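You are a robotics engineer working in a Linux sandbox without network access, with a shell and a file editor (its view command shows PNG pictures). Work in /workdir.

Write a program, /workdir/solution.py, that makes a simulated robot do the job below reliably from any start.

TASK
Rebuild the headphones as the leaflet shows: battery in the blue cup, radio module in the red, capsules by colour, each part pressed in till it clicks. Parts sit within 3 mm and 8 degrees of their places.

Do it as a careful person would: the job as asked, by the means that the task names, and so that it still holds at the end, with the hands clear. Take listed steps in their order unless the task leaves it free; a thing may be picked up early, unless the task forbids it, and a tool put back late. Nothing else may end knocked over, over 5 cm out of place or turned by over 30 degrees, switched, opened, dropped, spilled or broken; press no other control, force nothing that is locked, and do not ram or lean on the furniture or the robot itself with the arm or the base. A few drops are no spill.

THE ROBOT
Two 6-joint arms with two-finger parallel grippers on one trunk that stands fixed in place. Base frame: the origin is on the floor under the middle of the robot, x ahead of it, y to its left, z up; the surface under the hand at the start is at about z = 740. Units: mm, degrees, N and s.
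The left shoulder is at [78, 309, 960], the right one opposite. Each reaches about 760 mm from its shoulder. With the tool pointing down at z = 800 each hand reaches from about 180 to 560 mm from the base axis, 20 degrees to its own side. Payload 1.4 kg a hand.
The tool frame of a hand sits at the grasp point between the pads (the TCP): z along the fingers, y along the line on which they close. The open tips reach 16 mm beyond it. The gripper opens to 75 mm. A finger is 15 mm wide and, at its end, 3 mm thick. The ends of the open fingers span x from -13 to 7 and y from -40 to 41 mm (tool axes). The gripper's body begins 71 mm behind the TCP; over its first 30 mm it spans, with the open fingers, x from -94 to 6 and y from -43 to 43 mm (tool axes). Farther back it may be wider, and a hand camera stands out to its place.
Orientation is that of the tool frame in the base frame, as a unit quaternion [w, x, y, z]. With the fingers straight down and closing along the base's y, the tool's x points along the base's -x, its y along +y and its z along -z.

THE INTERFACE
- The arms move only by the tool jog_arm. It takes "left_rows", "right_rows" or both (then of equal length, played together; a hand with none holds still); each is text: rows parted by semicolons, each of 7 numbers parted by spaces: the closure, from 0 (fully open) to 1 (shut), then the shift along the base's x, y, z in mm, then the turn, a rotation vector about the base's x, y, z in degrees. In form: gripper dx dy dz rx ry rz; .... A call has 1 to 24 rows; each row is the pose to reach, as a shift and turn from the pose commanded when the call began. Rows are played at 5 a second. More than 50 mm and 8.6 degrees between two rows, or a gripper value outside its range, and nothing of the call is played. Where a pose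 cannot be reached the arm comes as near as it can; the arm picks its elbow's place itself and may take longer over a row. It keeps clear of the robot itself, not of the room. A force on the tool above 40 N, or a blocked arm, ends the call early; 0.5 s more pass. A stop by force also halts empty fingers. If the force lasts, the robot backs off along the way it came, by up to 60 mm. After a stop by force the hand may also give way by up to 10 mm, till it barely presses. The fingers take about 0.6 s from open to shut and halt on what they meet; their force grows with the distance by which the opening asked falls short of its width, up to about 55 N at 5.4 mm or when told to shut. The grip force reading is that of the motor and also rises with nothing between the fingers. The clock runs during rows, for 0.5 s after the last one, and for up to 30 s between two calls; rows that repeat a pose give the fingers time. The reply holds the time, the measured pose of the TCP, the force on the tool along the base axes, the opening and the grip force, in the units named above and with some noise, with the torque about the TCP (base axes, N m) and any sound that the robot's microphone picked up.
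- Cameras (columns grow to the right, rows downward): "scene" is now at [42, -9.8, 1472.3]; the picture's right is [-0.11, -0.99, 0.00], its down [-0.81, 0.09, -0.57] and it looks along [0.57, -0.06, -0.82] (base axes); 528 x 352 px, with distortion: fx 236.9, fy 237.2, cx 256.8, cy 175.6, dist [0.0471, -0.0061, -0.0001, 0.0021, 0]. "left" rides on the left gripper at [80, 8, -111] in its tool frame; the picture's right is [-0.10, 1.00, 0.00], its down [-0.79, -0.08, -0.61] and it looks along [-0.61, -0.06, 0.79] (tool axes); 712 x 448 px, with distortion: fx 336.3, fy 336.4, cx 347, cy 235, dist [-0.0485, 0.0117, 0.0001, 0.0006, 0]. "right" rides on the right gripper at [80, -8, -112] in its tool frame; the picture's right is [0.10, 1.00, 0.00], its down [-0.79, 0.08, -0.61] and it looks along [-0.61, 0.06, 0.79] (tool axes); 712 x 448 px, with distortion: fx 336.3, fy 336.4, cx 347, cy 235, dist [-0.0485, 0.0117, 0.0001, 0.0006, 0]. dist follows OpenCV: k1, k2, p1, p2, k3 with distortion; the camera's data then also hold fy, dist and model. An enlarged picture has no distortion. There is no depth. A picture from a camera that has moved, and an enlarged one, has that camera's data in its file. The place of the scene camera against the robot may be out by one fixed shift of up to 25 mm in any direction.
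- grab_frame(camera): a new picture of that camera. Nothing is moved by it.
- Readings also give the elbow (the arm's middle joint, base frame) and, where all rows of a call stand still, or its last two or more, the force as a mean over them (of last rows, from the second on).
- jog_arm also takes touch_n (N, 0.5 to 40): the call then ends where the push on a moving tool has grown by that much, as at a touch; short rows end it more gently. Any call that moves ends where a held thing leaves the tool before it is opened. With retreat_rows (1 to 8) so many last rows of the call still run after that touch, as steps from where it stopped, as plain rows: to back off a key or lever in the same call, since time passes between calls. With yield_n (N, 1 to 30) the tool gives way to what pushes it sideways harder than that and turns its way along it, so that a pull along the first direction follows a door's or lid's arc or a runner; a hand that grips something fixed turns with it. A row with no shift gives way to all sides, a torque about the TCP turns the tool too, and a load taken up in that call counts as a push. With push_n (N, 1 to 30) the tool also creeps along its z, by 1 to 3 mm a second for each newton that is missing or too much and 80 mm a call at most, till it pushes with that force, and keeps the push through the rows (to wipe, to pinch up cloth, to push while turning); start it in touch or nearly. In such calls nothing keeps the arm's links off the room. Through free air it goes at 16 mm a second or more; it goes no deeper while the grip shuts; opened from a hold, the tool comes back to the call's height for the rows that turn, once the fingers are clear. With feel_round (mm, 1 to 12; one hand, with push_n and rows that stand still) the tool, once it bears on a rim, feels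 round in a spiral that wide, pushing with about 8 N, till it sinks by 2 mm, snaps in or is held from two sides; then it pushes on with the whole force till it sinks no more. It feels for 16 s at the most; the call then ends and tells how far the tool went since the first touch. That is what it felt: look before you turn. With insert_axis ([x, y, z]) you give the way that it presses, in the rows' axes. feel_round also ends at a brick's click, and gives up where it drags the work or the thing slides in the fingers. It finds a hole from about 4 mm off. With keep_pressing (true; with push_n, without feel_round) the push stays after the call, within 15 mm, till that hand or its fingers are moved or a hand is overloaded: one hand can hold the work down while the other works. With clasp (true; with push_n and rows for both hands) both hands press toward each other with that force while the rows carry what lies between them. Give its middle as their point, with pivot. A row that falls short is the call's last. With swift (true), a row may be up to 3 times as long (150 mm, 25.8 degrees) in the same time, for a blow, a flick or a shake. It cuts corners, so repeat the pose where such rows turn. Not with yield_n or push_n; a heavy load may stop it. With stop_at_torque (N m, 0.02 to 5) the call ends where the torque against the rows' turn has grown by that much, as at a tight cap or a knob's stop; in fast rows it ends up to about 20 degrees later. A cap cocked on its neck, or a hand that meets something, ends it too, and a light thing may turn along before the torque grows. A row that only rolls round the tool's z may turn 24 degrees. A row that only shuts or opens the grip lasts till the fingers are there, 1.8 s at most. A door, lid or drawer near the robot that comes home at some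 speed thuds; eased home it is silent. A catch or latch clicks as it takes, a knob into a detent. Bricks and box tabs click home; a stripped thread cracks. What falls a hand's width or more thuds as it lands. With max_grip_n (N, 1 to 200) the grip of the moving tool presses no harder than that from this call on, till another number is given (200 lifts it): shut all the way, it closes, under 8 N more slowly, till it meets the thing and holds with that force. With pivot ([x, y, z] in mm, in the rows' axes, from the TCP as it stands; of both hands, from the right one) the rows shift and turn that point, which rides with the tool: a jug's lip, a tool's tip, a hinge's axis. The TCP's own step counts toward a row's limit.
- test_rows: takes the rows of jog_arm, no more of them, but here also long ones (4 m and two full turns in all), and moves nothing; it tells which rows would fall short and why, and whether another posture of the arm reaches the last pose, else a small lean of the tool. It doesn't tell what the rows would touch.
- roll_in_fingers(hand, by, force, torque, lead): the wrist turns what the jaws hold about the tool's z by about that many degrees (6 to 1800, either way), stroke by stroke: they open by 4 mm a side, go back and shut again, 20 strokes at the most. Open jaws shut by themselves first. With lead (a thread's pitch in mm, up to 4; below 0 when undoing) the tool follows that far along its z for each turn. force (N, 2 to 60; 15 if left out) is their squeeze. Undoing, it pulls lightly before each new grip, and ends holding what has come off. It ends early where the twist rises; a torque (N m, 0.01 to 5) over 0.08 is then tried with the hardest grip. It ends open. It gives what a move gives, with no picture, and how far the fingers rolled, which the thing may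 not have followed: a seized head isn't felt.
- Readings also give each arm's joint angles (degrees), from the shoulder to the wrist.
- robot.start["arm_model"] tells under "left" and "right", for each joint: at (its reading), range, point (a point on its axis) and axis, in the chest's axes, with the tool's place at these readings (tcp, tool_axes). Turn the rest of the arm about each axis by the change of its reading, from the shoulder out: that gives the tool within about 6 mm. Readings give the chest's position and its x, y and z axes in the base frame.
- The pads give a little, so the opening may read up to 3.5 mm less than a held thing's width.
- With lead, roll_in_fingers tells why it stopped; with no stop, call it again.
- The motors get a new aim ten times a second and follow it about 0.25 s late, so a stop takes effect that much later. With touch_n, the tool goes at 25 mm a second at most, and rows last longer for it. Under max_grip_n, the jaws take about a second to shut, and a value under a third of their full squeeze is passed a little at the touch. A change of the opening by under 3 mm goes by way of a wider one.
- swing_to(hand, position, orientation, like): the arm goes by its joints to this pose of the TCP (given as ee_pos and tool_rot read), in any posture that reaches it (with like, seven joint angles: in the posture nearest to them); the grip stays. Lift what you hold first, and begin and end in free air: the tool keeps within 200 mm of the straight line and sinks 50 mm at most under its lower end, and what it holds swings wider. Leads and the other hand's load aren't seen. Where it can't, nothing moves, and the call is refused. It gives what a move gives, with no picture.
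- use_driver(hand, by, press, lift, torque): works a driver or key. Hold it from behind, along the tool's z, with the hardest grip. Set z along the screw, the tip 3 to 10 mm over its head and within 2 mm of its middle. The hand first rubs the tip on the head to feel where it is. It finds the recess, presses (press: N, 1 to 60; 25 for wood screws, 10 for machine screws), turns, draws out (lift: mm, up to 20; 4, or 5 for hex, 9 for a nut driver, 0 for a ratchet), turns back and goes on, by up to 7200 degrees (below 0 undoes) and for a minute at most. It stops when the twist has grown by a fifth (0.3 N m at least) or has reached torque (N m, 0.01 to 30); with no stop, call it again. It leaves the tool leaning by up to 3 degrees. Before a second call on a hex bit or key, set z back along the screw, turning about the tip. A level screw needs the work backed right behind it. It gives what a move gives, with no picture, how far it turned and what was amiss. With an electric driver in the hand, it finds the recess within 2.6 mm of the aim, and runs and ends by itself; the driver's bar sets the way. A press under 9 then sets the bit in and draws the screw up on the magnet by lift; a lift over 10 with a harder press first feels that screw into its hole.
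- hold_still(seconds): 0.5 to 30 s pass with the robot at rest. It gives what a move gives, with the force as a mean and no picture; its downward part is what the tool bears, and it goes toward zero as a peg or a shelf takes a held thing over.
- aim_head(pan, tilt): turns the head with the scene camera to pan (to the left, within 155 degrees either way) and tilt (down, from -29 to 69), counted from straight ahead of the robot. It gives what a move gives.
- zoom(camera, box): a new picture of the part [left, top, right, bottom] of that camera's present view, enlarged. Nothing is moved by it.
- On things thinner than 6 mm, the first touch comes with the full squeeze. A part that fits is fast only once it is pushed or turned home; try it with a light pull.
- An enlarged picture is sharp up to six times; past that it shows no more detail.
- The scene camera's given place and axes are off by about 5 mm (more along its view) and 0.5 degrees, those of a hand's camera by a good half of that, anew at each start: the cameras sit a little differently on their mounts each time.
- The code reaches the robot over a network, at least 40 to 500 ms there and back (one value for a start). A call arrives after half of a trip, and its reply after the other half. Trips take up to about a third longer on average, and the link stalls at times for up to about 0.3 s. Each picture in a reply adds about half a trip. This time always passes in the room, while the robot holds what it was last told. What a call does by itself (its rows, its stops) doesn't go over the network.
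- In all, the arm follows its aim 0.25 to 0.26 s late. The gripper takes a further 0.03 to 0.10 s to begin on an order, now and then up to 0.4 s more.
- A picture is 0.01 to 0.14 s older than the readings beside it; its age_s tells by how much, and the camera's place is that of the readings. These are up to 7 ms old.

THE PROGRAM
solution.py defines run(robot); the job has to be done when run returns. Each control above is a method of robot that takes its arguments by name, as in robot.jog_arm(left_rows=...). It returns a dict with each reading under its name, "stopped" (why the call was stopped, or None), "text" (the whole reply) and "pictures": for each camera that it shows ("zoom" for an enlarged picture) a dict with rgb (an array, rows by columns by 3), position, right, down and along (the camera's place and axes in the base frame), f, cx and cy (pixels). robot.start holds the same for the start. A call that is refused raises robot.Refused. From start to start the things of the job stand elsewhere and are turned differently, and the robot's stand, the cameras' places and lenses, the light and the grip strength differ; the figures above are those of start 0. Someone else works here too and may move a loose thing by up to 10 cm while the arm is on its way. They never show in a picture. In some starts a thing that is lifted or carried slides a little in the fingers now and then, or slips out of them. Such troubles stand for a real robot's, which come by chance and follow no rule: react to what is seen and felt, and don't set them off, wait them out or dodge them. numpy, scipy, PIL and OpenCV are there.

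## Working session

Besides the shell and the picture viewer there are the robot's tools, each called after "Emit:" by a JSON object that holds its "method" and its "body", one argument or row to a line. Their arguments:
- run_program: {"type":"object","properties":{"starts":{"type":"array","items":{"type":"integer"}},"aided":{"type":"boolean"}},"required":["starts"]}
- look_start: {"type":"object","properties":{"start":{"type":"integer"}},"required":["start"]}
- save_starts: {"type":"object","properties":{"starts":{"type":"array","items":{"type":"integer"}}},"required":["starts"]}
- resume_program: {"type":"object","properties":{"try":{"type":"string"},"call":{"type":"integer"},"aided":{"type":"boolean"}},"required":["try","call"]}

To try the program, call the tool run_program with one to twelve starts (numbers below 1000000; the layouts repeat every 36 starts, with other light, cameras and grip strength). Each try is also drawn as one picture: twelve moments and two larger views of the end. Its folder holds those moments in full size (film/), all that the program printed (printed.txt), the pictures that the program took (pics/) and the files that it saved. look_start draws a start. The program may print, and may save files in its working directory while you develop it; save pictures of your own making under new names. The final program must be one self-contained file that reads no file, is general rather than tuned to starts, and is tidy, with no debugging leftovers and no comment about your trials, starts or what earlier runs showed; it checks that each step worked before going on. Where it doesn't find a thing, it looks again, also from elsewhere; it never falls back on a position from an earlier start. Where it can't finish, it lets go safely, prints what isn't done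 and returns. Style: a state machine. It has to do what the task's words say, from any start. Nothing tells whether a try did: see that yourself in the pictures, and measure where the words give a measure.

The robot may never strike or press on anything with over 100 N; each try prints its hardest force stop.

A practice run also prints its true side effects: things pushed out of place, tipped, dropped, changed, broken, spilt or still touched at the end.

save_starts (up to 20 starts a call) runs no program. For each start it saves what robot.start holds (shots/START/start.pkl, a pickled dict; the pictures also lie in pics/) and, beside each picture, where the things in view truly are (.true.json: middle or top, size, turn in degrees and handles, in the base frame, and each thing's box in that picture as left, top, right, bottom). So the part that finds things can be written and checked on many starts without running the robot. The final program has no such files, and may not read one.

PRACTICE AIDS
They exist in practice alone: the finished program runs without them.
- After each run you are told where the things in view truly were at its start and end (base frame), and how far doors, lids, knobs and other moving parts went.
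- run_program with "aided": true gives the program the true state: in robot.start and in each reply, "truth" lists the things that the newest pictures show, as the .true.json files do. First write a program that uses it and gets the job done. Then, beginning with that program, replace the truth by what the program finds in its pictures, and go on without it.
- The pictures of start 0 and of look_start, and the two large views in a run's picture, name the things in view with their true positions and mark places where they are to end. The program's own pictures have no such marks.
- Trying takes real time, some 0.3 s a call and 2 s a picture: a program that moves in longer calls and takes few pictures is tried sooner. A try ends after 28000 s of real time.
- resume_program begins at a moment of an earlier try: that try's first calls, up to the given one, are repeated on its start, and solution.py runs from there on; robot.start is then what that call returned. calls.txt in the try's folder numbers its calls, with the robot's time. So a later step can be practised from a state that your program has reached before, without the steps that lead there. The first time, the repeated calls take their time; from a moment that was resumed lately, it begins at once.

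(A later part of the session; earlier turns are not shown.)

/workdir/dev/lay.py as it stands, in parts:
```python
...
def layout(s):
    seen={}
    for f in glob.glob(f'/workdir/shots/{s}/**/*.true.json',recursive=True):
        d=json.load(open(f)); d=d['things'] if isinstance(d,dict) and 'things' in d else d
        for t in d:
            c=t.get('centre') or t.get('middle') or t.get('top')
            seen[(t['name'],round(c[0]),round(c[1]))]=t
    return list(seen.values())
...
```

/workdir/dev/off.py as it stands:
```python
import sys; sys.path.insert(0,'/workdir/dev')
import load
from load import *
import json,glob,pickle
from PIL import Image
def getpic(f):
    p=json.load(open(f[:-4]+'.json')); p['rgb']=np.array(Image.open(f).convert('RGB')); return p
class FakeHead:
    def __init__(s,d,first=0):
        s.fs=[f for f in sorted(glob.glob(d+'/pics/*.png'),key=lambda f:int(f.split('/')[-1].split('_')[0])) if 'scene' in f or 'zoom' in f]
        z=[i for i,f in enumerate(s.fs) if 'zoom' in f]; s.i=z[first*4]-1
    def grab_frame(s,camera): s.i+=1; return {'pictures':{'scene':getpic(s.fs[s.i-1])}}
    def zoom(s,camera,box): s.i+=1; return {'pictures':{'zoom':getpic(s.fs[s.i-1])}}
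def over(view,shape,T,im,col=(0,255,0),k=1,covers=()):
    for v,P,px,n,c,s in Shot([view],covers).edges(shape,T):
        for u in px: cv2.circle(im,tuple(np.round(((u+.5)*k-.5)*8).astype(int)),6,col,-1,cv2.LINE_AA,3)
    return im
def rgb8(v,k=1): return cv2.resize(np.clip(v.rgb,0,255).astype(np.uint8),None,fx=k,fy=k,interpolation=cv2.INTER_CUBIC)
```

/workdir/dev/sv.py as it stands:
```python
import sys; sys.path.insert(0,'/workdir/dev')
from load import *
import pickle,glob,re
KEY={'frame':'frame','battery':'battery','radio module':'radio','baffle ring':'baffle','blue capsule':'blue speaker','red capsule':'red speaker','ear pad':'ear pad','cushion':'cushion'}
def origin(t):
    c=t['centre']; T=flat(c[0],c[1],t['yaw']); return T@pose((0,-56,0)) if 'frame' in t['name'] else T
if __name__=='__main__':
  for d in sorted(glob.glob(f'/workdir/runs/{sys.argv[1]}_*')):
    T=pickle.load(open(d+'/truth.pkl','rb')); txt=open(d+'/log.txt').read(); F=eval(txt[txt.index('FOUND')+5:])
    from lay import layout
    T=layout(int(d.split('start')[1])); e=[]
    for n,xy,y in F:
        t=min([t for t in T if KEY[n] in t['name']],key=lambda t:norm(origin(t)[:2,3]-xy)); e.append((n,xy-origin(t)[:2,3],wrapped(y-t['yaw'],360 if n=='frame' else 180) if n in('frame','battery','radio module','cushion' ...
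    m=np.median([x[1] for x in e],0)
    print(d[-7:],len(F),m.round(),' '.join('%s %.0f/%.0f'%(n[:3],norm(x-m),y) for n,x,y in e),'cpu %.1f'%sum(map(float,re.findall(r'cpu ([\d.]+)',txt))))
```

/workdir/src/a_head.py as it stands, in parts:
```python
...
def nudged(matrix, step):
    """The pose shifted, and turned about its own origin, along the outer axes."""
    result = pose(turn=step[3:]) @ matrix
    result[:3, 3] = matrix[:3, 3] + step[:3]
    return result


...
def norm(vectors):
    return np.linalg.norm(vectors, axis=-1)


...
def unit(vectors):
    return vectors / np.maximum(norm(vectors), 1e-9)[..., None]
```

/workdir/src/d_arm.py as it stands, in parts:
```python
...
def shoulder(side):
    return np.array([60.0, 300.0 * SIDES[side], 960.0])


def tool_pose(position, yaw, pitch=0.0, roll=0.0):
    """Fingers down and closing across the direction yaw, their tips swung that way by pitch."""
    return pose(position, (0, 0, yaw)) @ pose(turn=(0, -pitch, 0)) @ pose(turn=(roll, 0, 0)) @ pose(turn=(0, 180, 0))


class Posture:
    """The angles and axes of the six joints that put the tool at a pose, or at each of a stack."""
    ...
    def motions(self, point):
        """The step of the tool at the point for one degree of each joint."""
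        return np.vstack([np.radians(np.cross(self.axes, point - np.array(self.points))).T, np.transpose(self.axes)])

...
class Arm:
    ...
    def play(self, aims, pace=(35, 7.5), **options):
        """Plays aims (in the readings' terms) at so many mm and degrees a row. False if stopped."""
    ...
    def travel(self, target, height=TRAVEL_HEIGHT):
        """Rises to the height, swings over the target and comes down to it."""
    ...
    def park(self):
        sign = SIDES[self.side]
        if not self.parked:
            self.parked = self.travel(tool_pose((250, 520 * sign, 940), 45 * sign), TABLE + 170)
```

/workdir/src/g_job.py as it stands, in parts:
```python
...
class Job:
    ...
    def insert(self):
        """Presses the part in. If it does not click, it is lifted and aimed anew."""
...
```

```bash
cd /workdir; cat src/g_job.py; cat dev/devjob.py dev/devlog.py dev/brief.py dev/ed.py dev/load.py dev/show.sh
```

```text
# ---------------------------------------------------------------------------- the job

HOVER = 45.0
VANTAGE = pose((45, 0, -105))
GRIPPED = np.array([1.5, 0.7, 0.5, 0.7, 0.7, 1.5])
STAYED = np.array([0.2, 0.1, 0.1, 0.1, 0.2, 0.2])
SLID = np.array([6.0, 1.0, 4.0, 1.0, 10.0, 2.0])
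TOUCHED = np.array([2.0, 2.0, 0, 0, 0, 1.5])
MOVES_PER_STEP = 14


class Job:
    """The state machine. Each state is a method that returns the next state, or None at the end."""

    def __init__(self, robot):
        self.robot, self.belief = robot, Belief()
        self.head = Head(robot, self.belief)
        self.arms = {side: Arm(robot, side, self.belief) for side in SIDES}
        self.world = World(self.belief)
        self.planner = Planner(self.world)
        self.steps = [step for stage in STAGES for step in stage]
        self.moves_left = MOVES_PER_STEP
        self.arm = self.move = self.held = None
        self.clicked, self.misses = False, 0

    # ------------------------------------------------------------------------ helpers

    def use(self, side):
        """Makes one arm the working one, with the other out of the way."""
        for arm in self.arms.values():
            if arm.side != side:
                arm.park()
        self.arm = self.arms[side]

    def survey(self):
        for arm in self.arms.values():
            arm.park()
        self.world.survey(self.head, self.head.shoot())

    def view(self, point, sides=tuple(SIDES), yaws=None, turn=0, detail=None):
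        """Takes a hand's picture of a point on the table, along one of the yaws or turn off the arm's line."""
        options = []
        for side in sides:
            line_of_arm = np.degrees(np.arctan2(*(point - shoulder(side))[1::-1]))
            for yaw, pitch, back in product(yaws or [line_of_arm + turn], (5, 15, 25), (0, 40, 80, 120)):
                tool = tool_pose(point, yaw, pitch) @ VANTAGE @ pose((back, 0, 0))
                tool[2, 3] = max(tool[2, 3], TABLE + 100)
                options.append((Posture(side, tool).strain() + pitch / 25 + back / 40, side, tool))
        cost, side, tool = min(options, key=lambda option: option[0])
        if not np.isfinite(cost):
            return None
        self.use(side)
        self.arm.closure = 0.0
        self.arm.travel(tool)
        return self.arm.shoot(detail)

    def over_things(self):
        return TABLE + max(thing.kind.height for thing in self.world.things())

    def see_held(self, shot, spreads=STAYED):
        """Checks how the part sits in the fingers, finds it anew if it slid, and hides what is behind it."""
        kind, expected = self.move.thing.kind, inverse(self.arm.mount) @ self.held
        axes = in_axes(self.held) @ carried(self.held[:3, 3] - (0, 0, TIP - 5))
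        near, far = (axes @ np.diag(each ** 2) @ axes.T for each in (spreads, SLID))
        fit = shot.best_fit(kind.shape, [expected], 3 * spreads[0], expected, near)
        if not fit.good(0.7, 12):
            steps = self.world.random.multivariate_normal(np.zeros(6), far, 30)
            other = shot.best_fit(kind.shape, [expected @ pose(step[:3], step[3:]) for step in steps], 9, expected, far)
            if other.score > fit.score + 0.15:
                fit = other
        if fit.good(0.5, 12):
            self.held = self.arm.mount @ fit.pose
            shot.covers.append(apply(fit.pose, kind.hull()))
        return fit.good(0.5, 12)

    def holding(self):
        return -5 < self.arm.opening - self.move.width < 4

    def destination(self):
        """The tool's pose that puts the held part at its goal."""
        move = self.move
        goal = self.world.frame.pose @ move.goal if move.step else move.goal
        if not move.thing.kind.period:
            goal = goal @ pose(turn=(0, 0, -yaw_of(inverse(move.hold @ self.held))))
        return goal @ inverse(self.held)

    def let_go(self):
        """Opens the fingers a little and takes them straight up."""
        arm = self.arm
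        arm.play([arm.read], (8, 3))
        arm.set_opening(arm.opening + 12)
        arm.go(raised(arm.tool, HOVER), 10)
        self.held = None

    def press_down(self, target):
        """Lowers the tool to the target, feels round if it is held up, and presses. True once it clicks."""
        arm, clicks = self.arm, self.arm.clicks
        circles = [2.0, 3.5, 5.0]
        self.belief.loosen(self.world.frame.slots, TOUCHED)
        for _ in range(40):
            rest, lag = gap(arm.tool, target), arm.read[2, 3] - arm.aim[2, 3]
            if arm.clicks > clicks or lag > 40:
                break
            if lag > 10 and rest[2] < -0.5 and circles:
                rim = circle(circles.pop(0), 0, None, 10)[0]
                moved = arm.play([pose(point) @ arm.aim for point in rim] + [arm.aim])
            else:
                moved = arm.shift([*(0.6 * rest[:2] * (lag < 6)), -max(2, lag / 3), 0, 0, 0])
            if not moved:
                break
        return arm.clicks > clicks

    # ------------------------------------------------------------------------ states

    def set_up(self):
        self.robot.aim_head(pan=0, tilt=57)
        self.survey()
        if not self.world.frame.found:
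            return self.give_up
        self.world.mark_ground()
        return self.calibrate

    def calibrate(self):
        """Each hand looks at the frame from three sides, which shows the errors of its arm."""
        world = self.world
        for side in SIDES:
            measured = False
            for turn in (0, 45, -45):
                shot = self.view(apply(world.frame.pose, (0, 40, 15)), [side], turn=turn)
                if shot:
                    measured = measured or self.arm.measure_mount(shot)
                    world.confirm(self.arm, shot, world.frame)
                    world.glance(self.arm, shot, world.frame)
        return self.plan

    def plan(self):
        if not self.steps:
            return self.finish
        self.moves_left -= 1
        if self.moves_left < 0:
            return self.give_up
        wanted = [part for part in self.world.parts if part.kind is self.steps[0].kind and part.found]
        if not wanted or not self.world.frame.found:
            return self.hunt
        if wanted[0].kind is CUSHION and not wanted[0].oriented:
            return self.find_slot
        self.move = self.planner.next_move(self.steps)
        return self.approach if self.move else self.hunt

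    def hunt(self):
        self.survey()
        return self.plan

    def find_slot(self):
        cushion = next(part for part in self.world.parts if part.kind is CUSHION)
        middle, yaw = apply(cushion.pose, (0, 0, 13)), yaw_of(cushion.pose)
        shot = self.view(middle, yaws=[yaw + turn for turn in (0, 180, 20, -20, 160, -160)], detail=middle)
        if shot and self.world.look(self.arm, shot, cushion):
            self.world.orient(self.arm, shot, cushion)
        return self.plan

    def approach(self):
        """Brings the open hand over the thing, and from there just over its top."""
        move, thing = self.move, self.move.thing
        self.use(move.side)
        arm, planned = self.arm, thing.pose
        arm.closure = 1 - (move.width + PLAY) / FULL_OPENING
        arm.travel(raised(planned @ move.hold, HOVER))
        for low in (True, False):
            shot = arm.shoot()
            if not self.world.look(arm, shot, thing):
                return self.hunt
            self.world.glance(arm, shot, thing)
            moved = gap(planned, thing.pose)
            if norm(moved[:2]) > 15 or abs(moved[5]) > 10:
                return self.plan
            if low:
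                arm.go(raised(thing.pose @ move.hold, 23))
        return self.grasp

    def grasp(self):
        arm, move = self.arm, self.move
        rest = arm.settle(move.thing.pose @ move.hold)
        if norm(rest[:2]) < 4 and abs(rest[2]) < 5:
            arm.set_opening(0)
            if self.holding():
                self.held, self.misses = inverse(move.hold), 0
                self.held[[0, 2], 3] = (inverse(arm.tool) @ move.thing.pose)[[0, 2], 3]
                return self.drag if move.thing is self.world.frame else self.carry
        self.let_go()
        return self.plan

    def carry(self):
        """Lifts the part just clear of the others and takes it over its goal."""
        arm, move = self.arm, self.move
        move.thing.found = False
        height = self.over_things() + 16
        if not (arm.go(raised(arm.tool, 20), 6) and self.see_held(arm.shoot(), GRIPPED)):
            return self.recover
        target = self.destination()
        target = raised(target, height - (target @ self.held)[2, 3])
        if not arm.travel(target, target[2, 3]):
            return self.recover
        return self.align if move.step else self.set_down

    def align(self):
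        """Brings the part just over its seat, as the hand's camera sees both."""
        arm, world, entry = self.arm, self.world, self.move.thing.kind.entry
        for _ in range(6):
            shot = arm.shoot()
            if not (self.holding() and self.see_held(shot) and world.look(arm, shot, world.frame)):
                return self.recover
            world.glance(arm, shot, world.frame)
            target = raised(self.destination(), entry + 5)
            rest = gap(arm.tool, target)
            if norm(rest[:2]) < 2 and abs(rest[2]) < 4 and norm(rest[3:]) < 1.5:
                return self.insert
            if norm(rest[:2]) > 5:
                arm.shift(rest * (1, 1, 0, 1, 1, 1), 8)
            else:
                arm.settle(target, 1.5)
        return self.insert

    def insert(self):
        """Presses the part in. If it does not click, it is lifted and aimed anew."""
        arm, target = self.arm, self.destination()
        self.clicked = self.press_down(target)
        self.misses += 1
        if self.clicked or self.misses > 3:
            self.let_go()
            return self.inspect
        arm.play([arm.read], (8, 3))
        arm.go(raised(target, self.move.thing.kind.entry + 8), 4)
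        return self.align

    def inspect(self):
        arm, world, step = self.arm, self.world, self.move.step
        shot = arm.shoot()
        world.join(self.steps.pop(0), self.move.thing)
        world.look(arm, shot, world.frame)
        self.moves_left = MOVES_PER_STEP
        return self.plan

    def set_down(self):
        arm, thing = self.arm, self.move.thing
        target = self.destination()
        arm.go(raised(target, 8), 6)
        arm.settle(raised(target, -2))
        thing.put(level(arm.tool @ self.held), (3, 3, 0.05, 0.05, 0.05, 3))
        self.let_go()
        return self.plan

    def drag(self):
        arm, move, middle = self.arm, self.move, pose((0, 56, 0))
        path = between(move.thing.pose @ middle, move.goal @ middle) @ inverse(middle)
        arm.play([arm.reading_for(raised(place @ move.hold, 2)) for place in path], (8, 2.5))
        move.thing.put(level(arm.tool @ self.held), (6, 6, 0.05, 0.05, 0.05, 6))
        self.let_go()
        return self.hunt

    def recover(self):
        self.let_go()
        return self.hunt

    def finish(self):
        for arm in self.arms.values():
            arm.park()
        print("The headphones are rebuilt.")

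    def give_up(self):
        for arm in self.arms.values():
            arm.park()
        print("Not done:", ", ".join(step.kind.name for step in self.steps))


def run(robot):
    job = Job(robot)
    state = job.set_up
    while state:
        state = state()
"""dev-only runner: logs states and compares with truth"""
import sys; sys.path.insert(0,'/workdir/dev')
import load, devlog, pickle, time, traceback
from load import *
from sv import KEY,origin
def tr(L,name): return [t for t in L.truth if KEY[name] in t['name'] or (name=='frame' and t['name'].endswith('headphones'))]
def main(robot,stop=lambda job,state:False,hook=None):
    L=devlog.install(vars(load),robot); job=Job(L); L.job=job
    sh=Job.see_held
    def see_held(self,shot,*a):
        old=self.held; cov=list(shot.covers); ok=sh(self,shot,*a); f=shot.last
        L.p('    held',ok,'share %.2f n %d'%(f.share,f.count),'change',gap(old,self.held).round(1),'vs nominal',gap(inverse(self.move.hold),self.held).round(1))
        c=shot.covers; shot.covers=cov; L.draw(shot,self.move.thing.kind.shape,f.pose,(255,0,255)); shot.covers=c
        L.recs.append((L.n,'held '+self.move.thing.kind.name,f.pose,cov,f.share))
        return ok
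    Job.see_held=see_held
    mm=Arm.measure_mount
    def measure_mount(self,shot):
        ok=mm(self,shot); L.p('    mount',ok,gap(self.given_mount,self.mount).round(2)); return ok
    Arm.measure_mount=measure_mount
    pl=Arm.play
    def play(self,*a,**k):
        r=pl(self,*a,**k)
        if getattr(job,'target',None) is not None: L.p('        rest',gap(self.tool,job.target).round(1),'lag',gap(self.aim,self.read)[:3].round(1))
        return r
    Arm.play=play
    pd=Job.press_down
    def press_down(self,target,*a,**k):
        job.target=target; r=pd(self,target,*a,**k); job.target=None; return r
    Job.press_down=press_down
    if hook: hook(L,job)
    state=job.set_up; t0=time.time()
    try:
        while state and not stop(job,state):
            m=job.move
            L.p('STATE',state.__name__,'real %.0f'%(time.time()-t0),*((m.side,m.thing.kind.name,m.width,'pitch %.0f'%np.degrees(np.arccos(-m.hold[2,2])),m.step and m.step.cup,'' if m.step else gap(m.thing.pose,m.goal).round()) if state.__name__=='approach' else ()))
            name=state.__name__; state=state()
            if name in('inspect',):
                L.p('    CLICKED',job.clicked,'lash',[(job.belief.mean[a.slots][18:24]+a.BACKLASH).round(2) for a in job.arms.values()])
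                F=[t for t in L.truth if 'frame' in t['name'] or t['name'].endswith('headphones')]
                for t in L.truth:
                    if F and (KEY[job.move.thing.kind.name] in t['name'] or t is F[0]) and any(k in t['name'] for k in list(KEY.values())+['headphones']) and norm(np.subtract(t['centre'],F[0]['centre']))<125:
                        L.p('    TRUTH',t['name'],t['centre'],t.get('yaw'),t.get('tilt'),t.get('foot_top_z'),apply(inverse(origin(F[0])),t['centre']).round(1))
    except Exception:
        L.p(traceback.format_exc()); print(traceback.format_exc()[-600:])
    pickle.dump(L.recs,open('recs.pkl','wb'))
    L.p('END real %.0f cpu %.0f'%(time.time()-t0,time.process_time()-L.t0))
"""dev-only: logs calls, overlays and truth; never part of the final program"""
import pickle,time,os,json
import numpy as np, cv2
class Log:
    def __init__(s,robot,G):
        s._r=robot; s.start=robot.start; s.Refused=robot.Refused; s.n=0; s.f=open('log.txt','w'); s.truth=robot.start.get('truth',[]); s.G=G; s.clock=0; s.recs=[]; s.t0=time.process_time()
        os.makedirs('ov',exist_ok=True)
    def p(s,*a): print(*a,file=s.f,flush=True)
    def __getattr__(s,name):
        fn=getattr(s._r,name)
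        def call(**k):
            s.n+=1; r=fn(**k)
            if r.get('pictures'): s.truth=r.get('truth',s.truth)
            if name=='jog_arm':
                h='left' if 'left_rows' in k else 'right'; rows=k[h+'_rows'].split(';'); s.clock=r['clock']
                extra=[l for l in r['text'].split('\n') if not l.startswith(('left','right','clock','chest','head','truth'))]
                s.p('  #%d t%.0f %s n%d [%s]'%(s.n,r['clock'],h[0],len(rows),' '.join('%.2f'%float(x) if i==0 else '%.1f'%float(x) for i,x in enumerate(rows[-1].split()))),{a:b for a,b in k.items() if 'rows' not in a} or '',r[h+'_ee_pos'],'F',r[h+'_wrist_force'],'o',r[h+'_opening'],r['stopped'] or '',extra or '')
            elif name not in('zoom',): s.p('  #%d'%s.n,name,*k.values())
            return r
        return call
def install(G,robot):
    L=Log(robot,G); Shot=G['Shot']; World=G['World']; twist=G['twist']; inverse=G['inverse']
    def draw(shot,shape,T,col):
        if len(shot.views)>2: return
        if not hasattr(shot,'im'): shot.im=np.clip(shot.views[0].rgb,0,255).astype(np.uint8)[...,::-1].copy(); shot.n=L.n
        for view,P,px,n,c,s in Shot(shot.views[:1],shot.covers).edges(shape,T):
            for u in px: cv2.circle(shot.im,tuple(np.round(u*8).astype(int)),6,col,-1,cv2.LINE_AA,3)
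        cv2.imwrite('ov/%04d.jpg'%shot.n,shot.im,[1,88])
    L.draw=draw
    bf=Shot.best_fit
    def best_fit(self,shape,*a):
        f=bf(self,shape,*a); self.last=f; return f
    Shot.best_fit=best_fit
    cf=World.confirm
    def confirm(self,eye,shot,thing,*a):
        e=self.expect(eye,thing)[0]; old=self.surprise; sur=[-1]
        def sp(*b): sur[0]=old(*b); return sur[0]
        self.surprise=sp; ok=cf(self,eye,shot,thing,*a); del self.surprise; f=shot.last
        if not a or sur[0]>12: L.p('    confirm',thing.kind.name,ok,'share %.2f n %d chi %.0f'%(f.share,f.count,sur[0]),twist(inverse(e)@f.pose).round(1),'at',thing.pose[:3,3].round(1),'%.1f'%G['yaw_of'](thing.pose))
        L.recs.append((L.n,thing.kind.name+(str(len(self.done)) if thing is self.frame else ''),f.pose,list(shot.covers),f.share))
        draw(shot,thing.kind.shape,f.pose,(0,255,0) if ok else (0,0,255)); return ok
    World.confirm=confirm
    se=World.search
    def search(self,eye,shot,thing,*a):
        t=time.process_time(); ok=se(self,eye,shot,thing,*a)
        L.p('    search',thing.kind.name,ok,'at',thing.pose[:3,3].round(1),'%.1f'%G['yaw_of'](thing.pose),'cpu %.1f'%(time.process_time()-t))
        if ok: draw(shot,thing.kind.shape,self.expect(eye,thing)[0],(255,255,0))
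        return ok
    World.search=search
    return L
import sys,re,glob
def brief(d):
    o=[]; ins=0; txt=open(d+'/log.txt').read().split('\n'); on=False
    for l in txt:
        s=l.strip()
        m=re.match(r'STATE approach real \d+ (\w)\w+ (.*) ([\d.]+) pitch (\d+) (\w*)(.*)',s)
        if m: o.append('\n  %s %s%s%s'%(m[2][:9],m[1],m[4],re.sub(' +',' ',m[6]))); on=True; continue
        if not on and 'Error' not in s: continue
        m=re.match(r'STATE (\w+)',s)
        if m and m[1] not in('grasp','carry','align','plan','inspect'): o.append(m[1]+':' if m[1]=='insert' else m[1].upper()); ins=0
        if s.startswith('#'):
            n=s.split()[0]; ins+=1
            if ' n11 ' in s and o[-1].startswith(('insert','o')): o.append('o')
            h=re.search(r"heard: ([^']*)",s)
            if h: o.append(h[1])
            st=re.search(r' o [\d.]+ ([a-zA-Z][^\[]*)',s)
            if st: o.append('%s STOP(%s)'%(n,st[1][:50]))
        if s.startswith('held'):
            c=[float(x) for x in re.search(r'change \[(.*?)\]',s)[1].split()]; sh=float(s.split()[3])
            if 'False' in s or sh<.7 or abs(c[2])>1.2 or abs(c[4])>2: o.append('%s held(%s %.2f %s)'%(n,s.split()[1][0],sh,c))
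        if s.startswith('search'): o.append('%s search(%s %s)'%(n,s.split()[1][:5],'T' if 'True' in s else 'F'))
        if s.startswith(('NOTE','END','File')) or 'Error' in s: o.append(s[:140])
        if 'CLICKED False' in s: o.append('NOCLICK')
    t=' '.join(o); t=re.sub(r'\n  (\S+( \S+)? [lr]\d+) +insert: snap(?= *(\n|FIN|END))',r' [\1]',t)
    print(d.split('/')[-1],re.sub(' +',' ',t))
for a in sys.argv[1:]:
    for d in sorted(glob.glob(f'/workdir/runs/{a}*')): brief(d)
def sub(f,a,b,n=1):
    f='/workdir/'+f; s=open(f).read(); assert a in s,(f,a); open(f,'w').write(s.replace(a,b,n))
def span(f,a,b,new):
    f='/workdir/'+f; s=open(f).read(); i=s.index(a); j=s.index(b,i+1) if b else len(s); open(f,'w').write(s[:i]+new+s[j:])
A,B,C,D,E,F,G=['src/'+n+'.py' for n in 'a_head b_shapes c_vision d_arm e_things f_plan g_job'.split()]
import glob as _g
exec(compile(''.join(open(_f).read() for _f in sorted(_g.glob('/workdir/src/[a-z]_*.py'))),'/workdir/dev/_all.py','exec'))
np.set_printoptions(precision=2,suppress=True,linewidth=200)
#!/bin/bash
# brief view of a log
grep -E "STATE (approach|recover|hunt|give|finish|find|drag|pull|press|set_down)|held|CLICKED|TRUTH|heard|False|Error|File|END|search|NOTE" $1/log.txt | sed -n '/STATE approach/,$p' | cut -c1-${2:-170}
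```

View /workdir/start0/pics/000_scene.png

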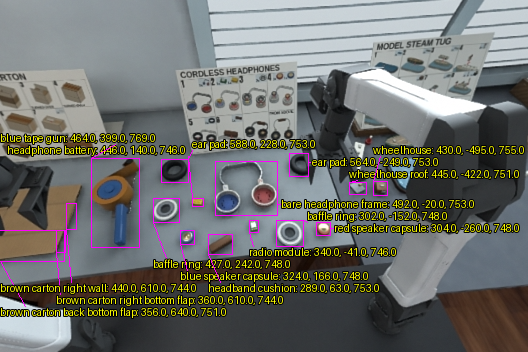

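```bash
cd /workdir; ls runs; python3 dev/brief.py 015 016 | cut -c1-400; cat dev/k2.py | head -30; cat dev/p1.py
```

```text
001_start0
004_start0
005_start0
006_start0
007_start0
008_start0
009_start0
010_start0
010_start5
010_start7
011_start0
011_start5
012_start0
012_start1
012_start10
012_start11
012_start2
012_start3
012_start4
012_start5
012_start6
012_start7
012_start8
012_start9
013_start0
014_start0
014_start1
015_start2
015_start3
015_start4
015_start5
015_start6
015_start7
016_start2
017_start3
015_start2  [battery r0] 
 radio mod r0 #54 search(radio T) [radio mod r0] [baffle ri l0] [baffle ri r0] 
 blue caps r0 
 blue caps r0 
 blue caps r0 
 blue caps r0 END real 362 cpu 11
015_start3  [battery r19] 
 frame r19 [-126. 58. 0. 0. -0. -78.] DRAG HUNT 
 radio mod r10 insert: o o o insert: o o o insert: o o o insert: o o o NOCLICK [baffle ri l0] 
 baffle ri r0 insert: o snap 
 blue caps l0 #241 search(blue T) [blue caps l0] [red capsu r0] 
 ear pad r30 [-137. -27. 0. 0. 0. 0.] #301 search(ear T) #309 held(F 0.35 [0.0, 0.0, 0.0, 0.0, 0.0, 0.0]) RECOVER HUNT 
 ear pad r38 [-137. -27. 0. 0. 0. 0.] #331 held(T 0.94 [-0.8, 1.6, 5.3, -1.3, -0.2, 0.6]) SET_DOWN [ear pad l32] 
 ear pad r0 #370 search(ear F) HUNT #373 search(ear T) 
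 ear pad r30 [-137. -27. 0. 0. 0. 0.] #388 held(F 0.20 [0.0, 0.0, 0.0, 0.0, 0.0, 0.0]) RECOVER HUNT 
 ear pad r38 [-137. -27. 0. 0. 0. 0.] #408 held(T 0.95 [1.0, 1.9, 5.7, 0.3, 0.2, 0.5]) SET_DOWN 
 ear pad r0 #417 search(ear F) HUNT #420 search(ear T) END real 684 cpu 17
015_start4  [battery l0] [radio mod r0] [baffle ri l0] [baffle ri r0] [blue caps l0] [red capsu r0] 
 ear pad l0 #214 held(T 0.64 [0.0, -0.0, -0.0, -0.0, 0.0, -0.0]) insert: snap 
 ear pad r0 #236 held(T 0.81 [-3.2, 0.2, -1.8, -0.6, 1.8, 0.2]) insert: snap FIND_SLOT APPROACH APPROACH APPROACH END real 550 cpu 13
015_start5  [battery l0] [radio mod r0] 
 baffle ri l0 insert: o o o insert: snap [baffle ri r0] [blue caps l0] [red capsu r0] [ear pad l0] [ear pad r0] FIND_SLOT 
 frame l0 [-40. 6. 0. -0. -0. -67.] DRAG HUNT APPROACH insert: snap FINISH END real 674 cpu 16
015_start6  [battery r19] 
 frame r0 [-67. -33. 0. 0. -0. -9.] DRAG HUNT [radio mod r26] [baffle ri l26] 
 baffle ri r26 #136 held(T 0.67 [-1.4, -0.5, -0.1, -0.3, -0.1, 1.1]) #138 held(T 0.67 [0.0, -0.0, 0.0, 0.0, -0.0, -0.0]) insert: snap [blue caps l26] [red capsu r26] [ear pad l26] [ear pad r26] FIND_SLOT APPROACH insert: snap FINISH END real 598 cpu 16
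015_start7  [battery r10] [radio mod r0] 
 baffle ri l0 #80 held(T 1.00 [-1.3, 0.5, -1.4, 0.1, 0.1, -0.6]) insert: snap pop [baffle ri r0] 
 blue caps l0 insert: snap, snap [red capsu r0] [ear pad l10] [ear pad r0] FIND_SLOT 
 frame r0 [ 50. -74. 0. 0. -0. -97.] DRAG HUNT APPROACH insert: snap FINISH END real 589 cpu 15
from off import *
D=pickle.load(open('deck.pkl','rb')); T=np.array([d[0] for d in D]); hit=np.array([d[1] for d in D],bool)
best=[]
for w in(50,60,70,80):
 for zb in(-74,-60,-45):
  H=np.array([(x,y,zb) for x in(-92,-45,4) for y in(-w,0,w)]+[(x,y,z) for x,z in((72,-96),(98,-116)) for y in(-20,20)]+[(40,0,-105)],float); P=apply(T,H)
  for X in range(140,220,4):
    for Z in range(820,900,4):
        d=np.maximum(P[...,0]-X,P[...,2]-Z).min(1); best.append((np.sqrt(np.mean(np.clip(d[hit],-25,25)**2))+np.clip(-d[~hit],0,25).mean(),w,zb,X,Z,d[hit].round(),np.sort(d[~hit])[:8].round()))
best.sort(key=lambda b:b[0])
for b in best[:2]+[b for b in best if b[1]==50 and b[2]==-74][:1]: print(*b)
R=pickle.load(open('../runs/015_start3/recs.pkl','rb'))
for n in(87,108,111,114,133):
    h=[r for r in R if r[0]==n and r[1].startswith('held')][0]; f=[r for r in R if r[0]==n and r[1].startswith('frame')][0]
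    print(n,twist(inverse(f[2])@h[2]))
h=[r for r in R if r[0]==114 and r[1].startswith('held')][0]; f=[r for r in R if r[0]==114 and r[1].startswith('frame')][0]
p=getpic('../runs/017_start3/pics/147_right.png'); z=getpic('../runs/017_start3/pics/148_zoom.png'); b=white_balance(p['rgb'])
sh=Shot([View(p,b)],f[3]); k=frame_kind([]); g=sh.best_fit(k.shape,[f[2]@pose((0,0,9))],6,None,np.diag([3,3,3,1,1,1.])**2)
print(g.share,twist(inverse(g.pose)@h[2]))
v=View(z,b); im=rgb8(v,1); over(v,k.shape,g.pose,im,covers=f[3]); over(v,RADIO.shape,h[2],im,(255,0,255))
for x in(-17,17):
    for y in(-11,11):
        u=v.project(apply(g.pose,np.array([[63+x,y,4],[63+x,y,9.]]))); cv2.line(im,*[tuple(q.round().astype(int)) for q in u],(255,255,0),1)
v0=View(p,b); im0=rgb8(v0,1); over(v0,k.shape,g.pose,im0,covers=f[3])
Image.fromarray(np.hstack([im,im0[:im.shape[0]] if im0.shape[0]>=im.shape[0] else np.pad(im0,((0,im.shape[0]-im0.shape[0]),(0,0),(0,0)))])).save('../a.png')
from off import *
from lay import layout
from sv import KEY,origin
import time
def world(st):
    W=World(Belief()); T=layout(st); used=[]
    for p in [W.frame]+W.parts:
        c=[t for t in T if KEY[p.kind.name] in t['name'] and id(t) not in used]
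        if c: used.append(id(c[0])); p.put(origin(c[0]),np.zeros(6))
    W.mark_ground(); return W
def pitch(m): return np.degrees(np.arccos(-m.hold[2,2]))
def sim(st,seed=0,W=None):
    W=W or world(st); P=Planner(W); steps=[s for g in STAGES for s in g]; o=[]; t0=time.time(); rs=np.random.default_rng(seed+st)
    c=[p for p in W.parts if p.kind is CUSHION][0]
    if seed%2: c.put(c.pose@pose(turn=(0,0,180)),np.zeros(6))
    while steps and len(o)<18:
        if not any(p.found for p in W.parts if p.kind is steps[0].kind): steps.pop(0); o.append('missing'); continue
        m=P.next_move(steps)
        if not m: o.append('FAIL'+steps[0].kind.name); break
        if m.step: o.append('%s%d'%(m.side[0],round(pitch(m)))+('x' if m.width==34 else '')); W.join(steps.pop(0),m.thing)
        else:
            g=gap(m.thing.pose,m.goal); o.append('[%s %s %s%d %d,%d,%d%s]'%('pull' if m.width==0 else 'move',m.thing.kind.name[:5],m.side[0],round(pitch(m)),g[0],g[1],g[5],' LIFT' if m.lifted and m.thing is W.frame else '')); m.thing.put(m.goal,np.zeros(6))
    print(st,' '.join(o),'%.0fs'%(time.time()-t0),flush=True)
if __name__=='__main__':
    for st in range(24): sim(st,st//2)Traceback (most recent call last):
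  File "/workdir/dev/brief.py", line 27, in <module>
    for d in sorted(glob.glob(f'/workdir/runs/{a}*')): brief(d)
                                                       ~~~~~^^^
  File "/workdir/dev/brief.py", line 3, in brief
    o=[]; ins=0; txt=open(d+'/log.txt').read().split('\n'); on=False
                     ~~~~^^^^^^^^^^^^^^
FileNotFoundError: [Errno 2] No such file or directory: '/workdir/runs/016_start2/log.txt'
```

```bash
cd /workdir/dev; cat lay.py | head -45; cat off.py sv.py; ls ../shots | tr '\n' ' '; cat > l2.py <<'E'
from off import *
from lay import layout
from sv import KEY,origin
rows=[]
for st in range(24):
    for t in layout(st):
        k=[n for n in KEY if KEY[n] in t['name']]
        if k:
            c=np.array(t['centre']); r=min(norm((c-shoulder(s))[:2]) for s in SIDES)
            rows.append((round(r),st,k[0],c[:2].round()))
rows.sort(key=lambda r:-r[0])
for r in rows[:22]: print(*r)
print('nearest x'); 
for r in sorted(rows,key=lambda r:r[3][0])[:10]: print(*r)
E
python3 l2.py
```

```text
import sys; sys.path.insert(0,'/workdir/dev')
from load import *
import json,glob
def layout(s):
    seen={}
    for f in glob.glob(f'/workdir/shots/{s}/**/*.true.json',recursive=True):
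        d=json.load(open(f)); d=d['things'] if isinstance(d,dict) and 'things' in d else d
        for t in d:
            c=t.get('centre') or t.get('middle') or t.get('top')
            seen[(t['name'],round(c[0]),round(c[1]))]=t
    return list(seen.values())
def ok(h,T):
    for dz in(0,45):
        P=Posture(h,nudged(T,np.array([0,0,dz,0,0,0.])))
        if not(P.span<508 and P.angles[2]<160 and P.angles[3]<85 and abs(P.angles[5])<112): return False
    return True
def minp(h,xy,z,yaws,wall=0):
    for p in range(0,50,5):
        for y in yaws:
            for s in((1,-1) if wall else(0,)):
                T=tool_pose((*xy,z),y,p)@pose((0,s*wall,-12))
                if ok(h,T): return p
    return 99
if __name__=='__main__':
  for s in range(24):
    L=layout(s); F=[t for t in L if 'frame' in t['name']][0]; W=flat(*F['centre'][:2],F['yaw'])@pose((0,-56,0)); fy=F['yaw']
    row='%2d F(%d,%d,%d) '%(s,*W[:2,3],fy); allr=range(-180,180,20)
    for name,seat,z,wall in(('battery',(-63,0),10,0),('radio',(63,0),10,0),('ring',None,30,30),('blue speaker',(-63,0),42,0),('red speaker',(63,0),42,0),('ear pad',None,52,37),('cushion',(0,150),15,0)):
        for t in sorted([t for t in L if name in t['name']],key=lambda t:-t['centre'][1]):
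            c=t['centre']; o=[]
            for h in SIDES:
                if name in('battery','radio'):
                    S=apply(W,(*seat,0))[:2]
                    a,b=min([(minp(h,c[:2],746,[t['yaw']+k,t['yaw']+k+180]),minp(h,S,740+z,[fy+k,fy+k+180])) for k in(0,90)],key=max)
                elif name=='cushion':
                    S=apply(W,(*seat,0))[:2]; a,b=minp(h,c[:2],755,[t['yaw'],t['yaw']+180]),minp(h,S,755,[fy,fy+180])
                else:
                    sx=seat or ((-63,0) if (c[1]>W[1,3])==(apply(W,(-63,0,0))[1]>W[1,3]) else (63,0))
                    a,b=minp(h,c[:2],750,allr,wall),minp(h,apply(W,(*sx,0))[:2],740+z,allr,wall)
                o.append((a,b))
            a,b=min(o,key=lambda x:(max(x),sum(x))); row+='%s %2d/%2d%s '%(name.split()[0][:3],a,b,'*' if max(a,b)>30 else ' ')
    print(row)
import sys; sys.path.insert(0,'/workdir/dev')
import load
from load import *
import json,glob,pickle
from PIL import Image
def getpic(f):
    p=json.load(open(f[:-4]+'.json')); p['rgb']=np.array(Image.open(f).convert('RGB')); return p
class FakeHead:
    def __init__(s,d,first=0):
        s.fs=[f for f in sorted(glob.glob(d+'/pics/*.png'),key=lambda f:int(f.split('/')[-1].split('_')[0])) if 'scene' in f or 'zoom' in f]
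        z=[i for i,f in enumerate(s.fs) if 'zoom' in f]; s.i=z[first*4]-1
    def grab_frame(s,camera): s.i+=1; return {'pictures':{'scene':getpic(s.fs[s.i-1])}}
    def zoom(s,camera,box): s.i+=1; return {'pictures':{'zoom':getpic(s.fs[s.i-1])}}
def over(view,shape,T,im,col=(0,255,0),k=1,covers=()):
    for v,P,px,n,c,s in Shot([view],covers).edges(shape,T):
        for u in px: cv2.circle(im,tuple(np.round(((u+.5)*k-.5)*8).astype(int)),6,col,-1,cv2.LINE_AA,3)
    return im
def rgb8(v,k=1): return cv2.resize(np.clip(v.rgb,0,255).astype(np.uint8),None,fx=k,fy=k,interpolation=cv2.INTER_CUBIC)
import sys; sys.path.insert(0,'/workdir/dev')
from load import *
import pickle,glob,re
KEY={'frame':'frame','battery':'battery','radio module':'radio','baffle ring':'baffle','blue capsule':'blue speaker','red capsule':'red speaker','ear pad':'ear pad','cushion':'cushion'}
def origin(t):
    c=t['centre']; T=flat(c[0],c[1],t['yaw']); return T@pose((0,-56,0)) if 'frame' in t['name'] else T
if __name__=='__main__':
  for d in sorted(glob.glob(f'/workdir/runs/{sys.argv[1]}_*')):
    T=pickle.load(open(d+'/truth.pkl','rb')); txt=open(d+'/log.txt').read(); F=eval(txt[txt.index('FOUND')+5:])
    from lay import layout
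    T=layout(int(d.split('start')[1])); e=[]
    for n,xy,y in F:
        t=min([t for t in T if KEY[n] in t['name']],key=lambda t:norm(origin(t)[:2,3]-xy)); e.append((n,xy-origin(t)[:2,3],wrapped(y-t['yaw'],360 if n=='frame' else 180) if n in('frame','battery','radio module','cushion') else 0))
    m=np.median([x[1] for x in e],0)
    print(d[-7:],len(F),m.round(),' '.join('%s %.0f/%.0f'%(n[:3],norm(x-m),y) for n,x,y in e),'cpu %.1f'%sum(map(float,re.findall(r'cpu ([\d.]+)',txt))))
0 1 10 11 12 13 14 15 16 17 18 19 2 20 21 22 23 3 4 5 6 7 8 9 715 19 ear pad [ 774. -259.]
664 8 ear pad [ 718. -209.]
653 3 ear pad [ 701. -177.]
643 18 frame [649. -42.]
641 18 ear pad [ 700. -264.]
634 13 frame [620.  -2.]
633 8 ear pad [679. 167.]
629 18 ear pad [672. 153.]
626 13 ear pad [680. 210.]
620 3 ear pad [679. 260.]
614 13 ear pad [ 664. -188.]
610 1 ear pad [655. 166.]
608 19 ear pad [660. 201.]
608 20 ear pad [657. 187.]
598 8 frame [583. -11.]
595 10 ear pad [617.  92.]
591 3 frame [575.  10.]
590 9 frame [574. -11.]
590 11 ear pad [620. 115.]
587 6 frame [575. -19.]
586 16 ear pad [ 620. -127.]
582 6 ear pad [ 634. -202.]
nearest x
276 4 blue capsule [228.  81.]
207 5 battery [234. 188.]
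266 2 radio module [ 237. -102.]
194 23 red capsule [ 241. -230.]
185 23 blue capsule [244. 320.]
274 14 radio module [ 247. -100.]
199 2 red capsule [ 250. -242.]
221 5 red capsule [ 251. -189.]
267 2 blue capsule [261. 124.]
344 23 cushion [266. -25.]
```

```bash
cd /workdir; awk '/STATE approach.*radio/{f=1} f' runs/015_start3/log.txt | sed -n '/STATE align/,$p' | head -64 | cut -c1-175; grep -m2 -h "out of reach" runs/015_start2/log.txt | cut -c1-400
```

```text
STATE align real 160
  #80 grab_frame right
    held True share 0.81 n 30 change [-0. -0. -0. -0.  0. -0.] vs nominal [-0.7  0.2 -0.7  0.   0.1  0.1]
    confirm frame True share 0.73 n 207 chi 3 [ 0.1  0.5  0.7  0.1  0.2 -0.3] at [450.8  13.  740. ] -72.1
  #81 t134 r n5 [1.00 -0.9 3.4 -19.6 0.6 0.4 0.5]  [476.6, -38.5, 785.5] F [-8.1, -5.3, 1.0] o 20.7  
  #82 t135 r n2 [1.00 -0.3 -0.4 -4.8 -0.1 0.2 -0.1]  [477.5, -38.2, 781.3] F [0.2, -0.2, 0.9] o 20.7  
  #83 t136 r n1 [1.00 -0.8 -0.7 -1.8 -0.3 0.4 -0.1]  [474.7, -39.2, 778.3] F [-4.8, -2.3, 0.8] o 20.7  
  #84 t137 r n1 [1.00 1.1 0.2 0.0 0.1 -0.1 -0.1]  [476.0, -37.6, 778.1] F [-1.8, -2.5, -0.1] o 20.7  
  #85 grab_frame right
    held True share 0.78 n 29 change [ 0. -0.  0. -0. -0. -0.] vs nominal [-0.7  0.1 -0.7  0.   0.1  0.1]
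    confirm frame True share 0.67 n 188 chi 2 [ 0.7  0.  -0.2 -0.  -0.  -0.3] at [450.8  12.9 740. ] -72.2
  #86 t138 r n1 [1.00 -1.0 -2.8 0.0 -0.0 -0.1 -0.2]  [475.9, -40.0, 777.2] F [7.5, 5.7, -0.7] o 20.7  
  #87 grab_frame right
    held True share 0.78 n 29 change [ 0. -0.  0. -0.  0.  0.] vs nominal [-0.7  0.1 -0.7  0.   0.1  0.1]
    confirm frame True share 0.67 n 180 chi 3 [ 0.9  0.6 -0.1  0.1  0.  -0.3] at [450.8  12.8 740. ] -72.3
STATE insert real 171
  #88 t139 r n1 [1.00 0.2 -1.2 -2.0 0.0 0.0 0.0]  [473.6, -41.3, 772.8] F [-0.1, 0.3, -0.9] o 20.7  
        rest [ 3.4  0.7 -4.2  0.2 -0.6 -0.3] lag [-0.7  4.   2.4]
  #89 t140 r n2 [1.00 2.1 0.4 -2.0 0.0 0.0 0.0]  [476.5, -40.1, 774.0] F [-1.6, -0.6, 0.6] o 20.7  
        rest [ 0.7 -0.8 -5.4  0.  -0.2 -0.3] lag [0.1 4.8 5.6]
  #90 t140 r n1 [1.00 0.4 -0.5 -2.0 0.0 0.0 0.0]  [477.4, -40.5, 774.0] F [-0.8, -0.3, 0.2] o 20.7  
        rest [-0.  -0.7 -5.5 -0.1 -0.2 -0.3] lag [0.6 4.9 7.6]
  #91 t141 r n2 [1.00 0.0 0.0 -2.5 0.0 0.0 0.0]  [478.0, -41.5, 772.1] F [-3.5, -2.5, 2.2] o 20.7  
        rest [-0.6  0.2 -3.6 -0.1 -0.2 -0.3] lag [1.2 3.9 8.2]
  #92 t142 r n2 [1.00 0.0 0.0 -2.7 0.0 0.0 0.0]  [477.9, -41.1, 772.0] F [-1.2, -0.2, 2.8] o 20.7  
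        rest [-0.7  0.  -3.4 -0.1 -0.  -0.3] lag [ 1.1  4.3 10.8]
  #93 t145 r n11 [1.00 0.0 0.0 0.0 0.0 0.0 0.0]  [479.6, -41.0, 772.4] F [4.7, 3.9, 2.3] o 20.7  
        rest [-2.1 -0.4 -3.7 -0.3  0.3 -0.4] lag [ 2.8  4.4 11.2]
  #94 t148 r n11 [1.00 0.0 0.0 0.0 0.0 0.0 0.0]  [480.3, -40.8, 772.6] F [9.2, 5.0, 1.7] o 20.7  
        rest [-2.9 -0.5 -4.  -0.4  0.3 -0.6] lag [ 3.5  4.6 11.4]
  #95 t151 r n11 [1.00 0.0 0.0 0.0 0.0 0.0 0.0]  [481.0, -41.3, 772.2] F [2.5, 1.9, 3.6] o 20.7  
        rest [-3.5 -0.2 -3.6 -0.3  0.4 -0.5] lag [ 4.2  4.1 11. ]
  #96 t152 r n2 [1.00 0.0 0.0 -3.7 0.0 0.0 0.0]  [481.0, -41.5, 771.7] F [-1.5, -1.1, 4.1] o 20.7  
        rest [-3.5  0.  -3.1 -0.3  0.4 -0.6] lag [ 4.2  3.9 14.2]
  #97 t153 r n2 [1.00 0.0 0.0 -4.7 0.0 0.0 0.0]  [480.8, -40.9, 771.6] F [2.1, 0.8, 4.9] o 20.7  
        rest [-3.5 -0.2 -2.9 -0.4  0.4 -0.5] lag [ 4.   4.5 18.9]
  #98 t154 r n3 [1.00 0.0 0.0 -6.3 0.0 0.0 0.0]  [480.8, -40.3, 770.8] F [-1.5, -0.3, 7.2] o 20.7  
        rest [-3.7 -0.5 -2.1 -0.4  0.4 -0.4] lag [ 4.   5.1 24.3]
  #99 t155 r n4 [1.00 0.0 0.0 -8.1 0.0 0.0 0.0]  [481.8, -41.4, 770.1] F [-6.8, -4.5, 10.1] o 20.7  
        rest [-4.4 -0.  -1.4 -0.5  0.5 -0.2] lag [ 5.   4.  31.7]
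  #100 t157 r n5 [1.00 0.0 0.0 -10.6 0.0 0.0 0.0]  [481.7, -39.5, 769.7] F [-2.1, -0.5, 13.3] o 20.7  
        rest [-4.9 -0.9 -1.  -0.6  0.7  0.1] lag [ 4.9  5.9 41.9]
  #101 t158 r n6 [1.00 4.9 5.9 41.9 0.8 -1.3 0.2]  [481.2, -38.1, 773.3] F [-0.4, 0.2, -0.1] o 20.7  
  #102 t160 r n4 [1.00 -5.2 -0.2 12.1 -0.6 0.7 0.2]  [477.8, -38.5, 779.5] F [1.9, 1.4, -1.0] o 20.7  
STATE align real 201
  #103 grab_frame right
    held True share 0.78 n 29 change [-0. -0.  0. -0.  0. -0.] vs nominal [-0.7  0.1 -0.7  0.   0.2  0.1]
    confirm frame True share 0.67 n 186 chi 1 [-0.6  0.   0.4 -0.   0.1 -0.1] at [450.7  13.3 740. ] -72.4
  #104 t161 r n1 [1.00 -2.8 -1.5 0.0 -0.1 0.1 -0.1]  [473.9, -39.9, 780.5] F [3.6, 1.2, -1.4] o 20.7  
  #105 t162 r n1 [1.00 1.7 0.3 0.0 0.0 -0.2 -0.2]  [474.2, -40.0, 780.6] F [-0.2, -0.7, 0.1] o 20.7  
  #106 t162 r n1 [1.00 1.5 0.3 0.0 0.0 -0.2 -0.2]  [475.9, -39.1, 781.8] F [1.2, 1.1, -0.6] o 20.7  
  #107 t163 r n1 [1.00 0.4 -0.4 -1.9 0.1 0.2 -0.2]  [477.0, -39.0, 782.7] F [-2.1, -1.4, -0.5] o 20.7  
  #108 grab_frame right
    held True share 0.78 n 28 change [-0. -0. -0. -0.  0.  0.] vs nominal [-0.7  0.1 -0.7  0.   0.2  0.1]
    confirm frame True share 0.70 n 196 chi 0 [ 0.2  0.1 -0.1 -0.1  0.  -0. ] at [451.1  12.8 740. ] -72.4
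  #109 t164 r n2 [1.00 -1.7 -2.6 -4.2 -0.1 0.3 -0.0]  [474.0, -42.1, 775.6] F [1.7, 0.5, 0.1] o 20.7  
  #110 t165 r n1 [1.00 2.3 0.8 2.2 0.1 -0.1 -0.1]  [476.9, -40.2, 780.2] F [-4.3, -1.5, -1.3] o 20.7  
  #111 grab_frame right
    held True share 0.78 n 28 change [ 0. -0.  0. -0.  0.  0.] vs nominal [-0.7  0.1 -0.7  0.   0.2  0.1]
    confirm frame True share 0.64 n 180 chi 0 [ 0.3  0.2 -0.1  0.  -0.  -0. ] at [451.1  12.7 740. ] -72.5
  #112 t166 r n1 [1.00 -1.0 -1.8 0.0 -0.1 0.3 0.0]  [475.6, -41.0, 779.1] F [0.3, 0.5, -2.1] o 20.7  
  #113 t167 r n1 [1.00 1.1 0.1 0.0 0.1 0.0 -0.1]  [477.3, -41.0, 780.9] F [-1.1, -1.4, -0.6] o 20.7  
  #114 grab_frame right
    held True share 0.78 n 28 change [-0. -0. -0. -0.  0.  0.] vs nominal [-0.7  0.1 -0.7  0.   0.2  0.1]
```

```bash
cd /workdir; cat > solution.py <<'E'
import sys; sys.path.insert(0,'/workdir/dev')
from load import *
def run(robot):
    job=Job(robot); rs=np.random.default_rng(1)
    for side,P in(('right',tool_pose((470,-60,900),20,0)),('left',tool_pose((600,60,880),-20,26))):
        job.use(side); arm=job.arm; arm.travel(P,900)
        out=unit((P[:3,3]-shoulder(side))*(1,1,0)); tan=np.cross(UP,out); B=np.array([out,tan,UP])
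        def joint(d): return Posture(side,arm.aim).motions(arm.aim[:3,3])@np.array(d)
        def direct(a): arm.play([a],(2.5,1))
        def back(a): arm.play([nudged(a,np.r_[10*UP+5*tan,0,0,0]),nudged(a,np.r_[5*UP,0,0,0]),a],(3,1))
        def back2(a): arm.play([nudged(a,np.r_[14*UP+6*tan,0,0,0]),nudged(a,np.r_[6*UP,0,0,0]),a],(5,2))
        def dither(A,n,rep):
            def f(a):
                d=joint([.6,.7,-.7,.6,.6,.6]); arm.play([nudged(a,d*A*(1-.8*k/n)*(-1)**k) for k in range(n) for _ in range(rep)]+[a])
            return f
        def spiral(A,n):
            def f(a): arm.play([nudged(a,np.r_[A*(1-k/n)*(np.cos(k*1.3)*(out+UP*.7)+np.sin(k*1.3)*tan),0,0,0]) for k in range(n)]+[a])
            return f
        for name,f in(('direct',direct),('back',back),('back2',back2),('dith1',dither(1,8,1)),('dith2',dither(1,6,2)),('dith1.5',dither(1.5,10,1)),('spiral',spiral(5,15))):
            L=[]; a0=arm.aim
            for i in range(9):
                f(nudged(a0,np.r_[rs.uniform(-3,3,2),0,0,0,0])); g=gap(arm.aim,arm.read); L.append(np.r_[B@g[:3],B@g[3:]])
            L=np.array(L)[1:]; print(side,name,'sd',L.std(0).round(2),'mean',L.mean(0)[:3].round(1))
        arm.park()
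E
```

```text
(no output)
```

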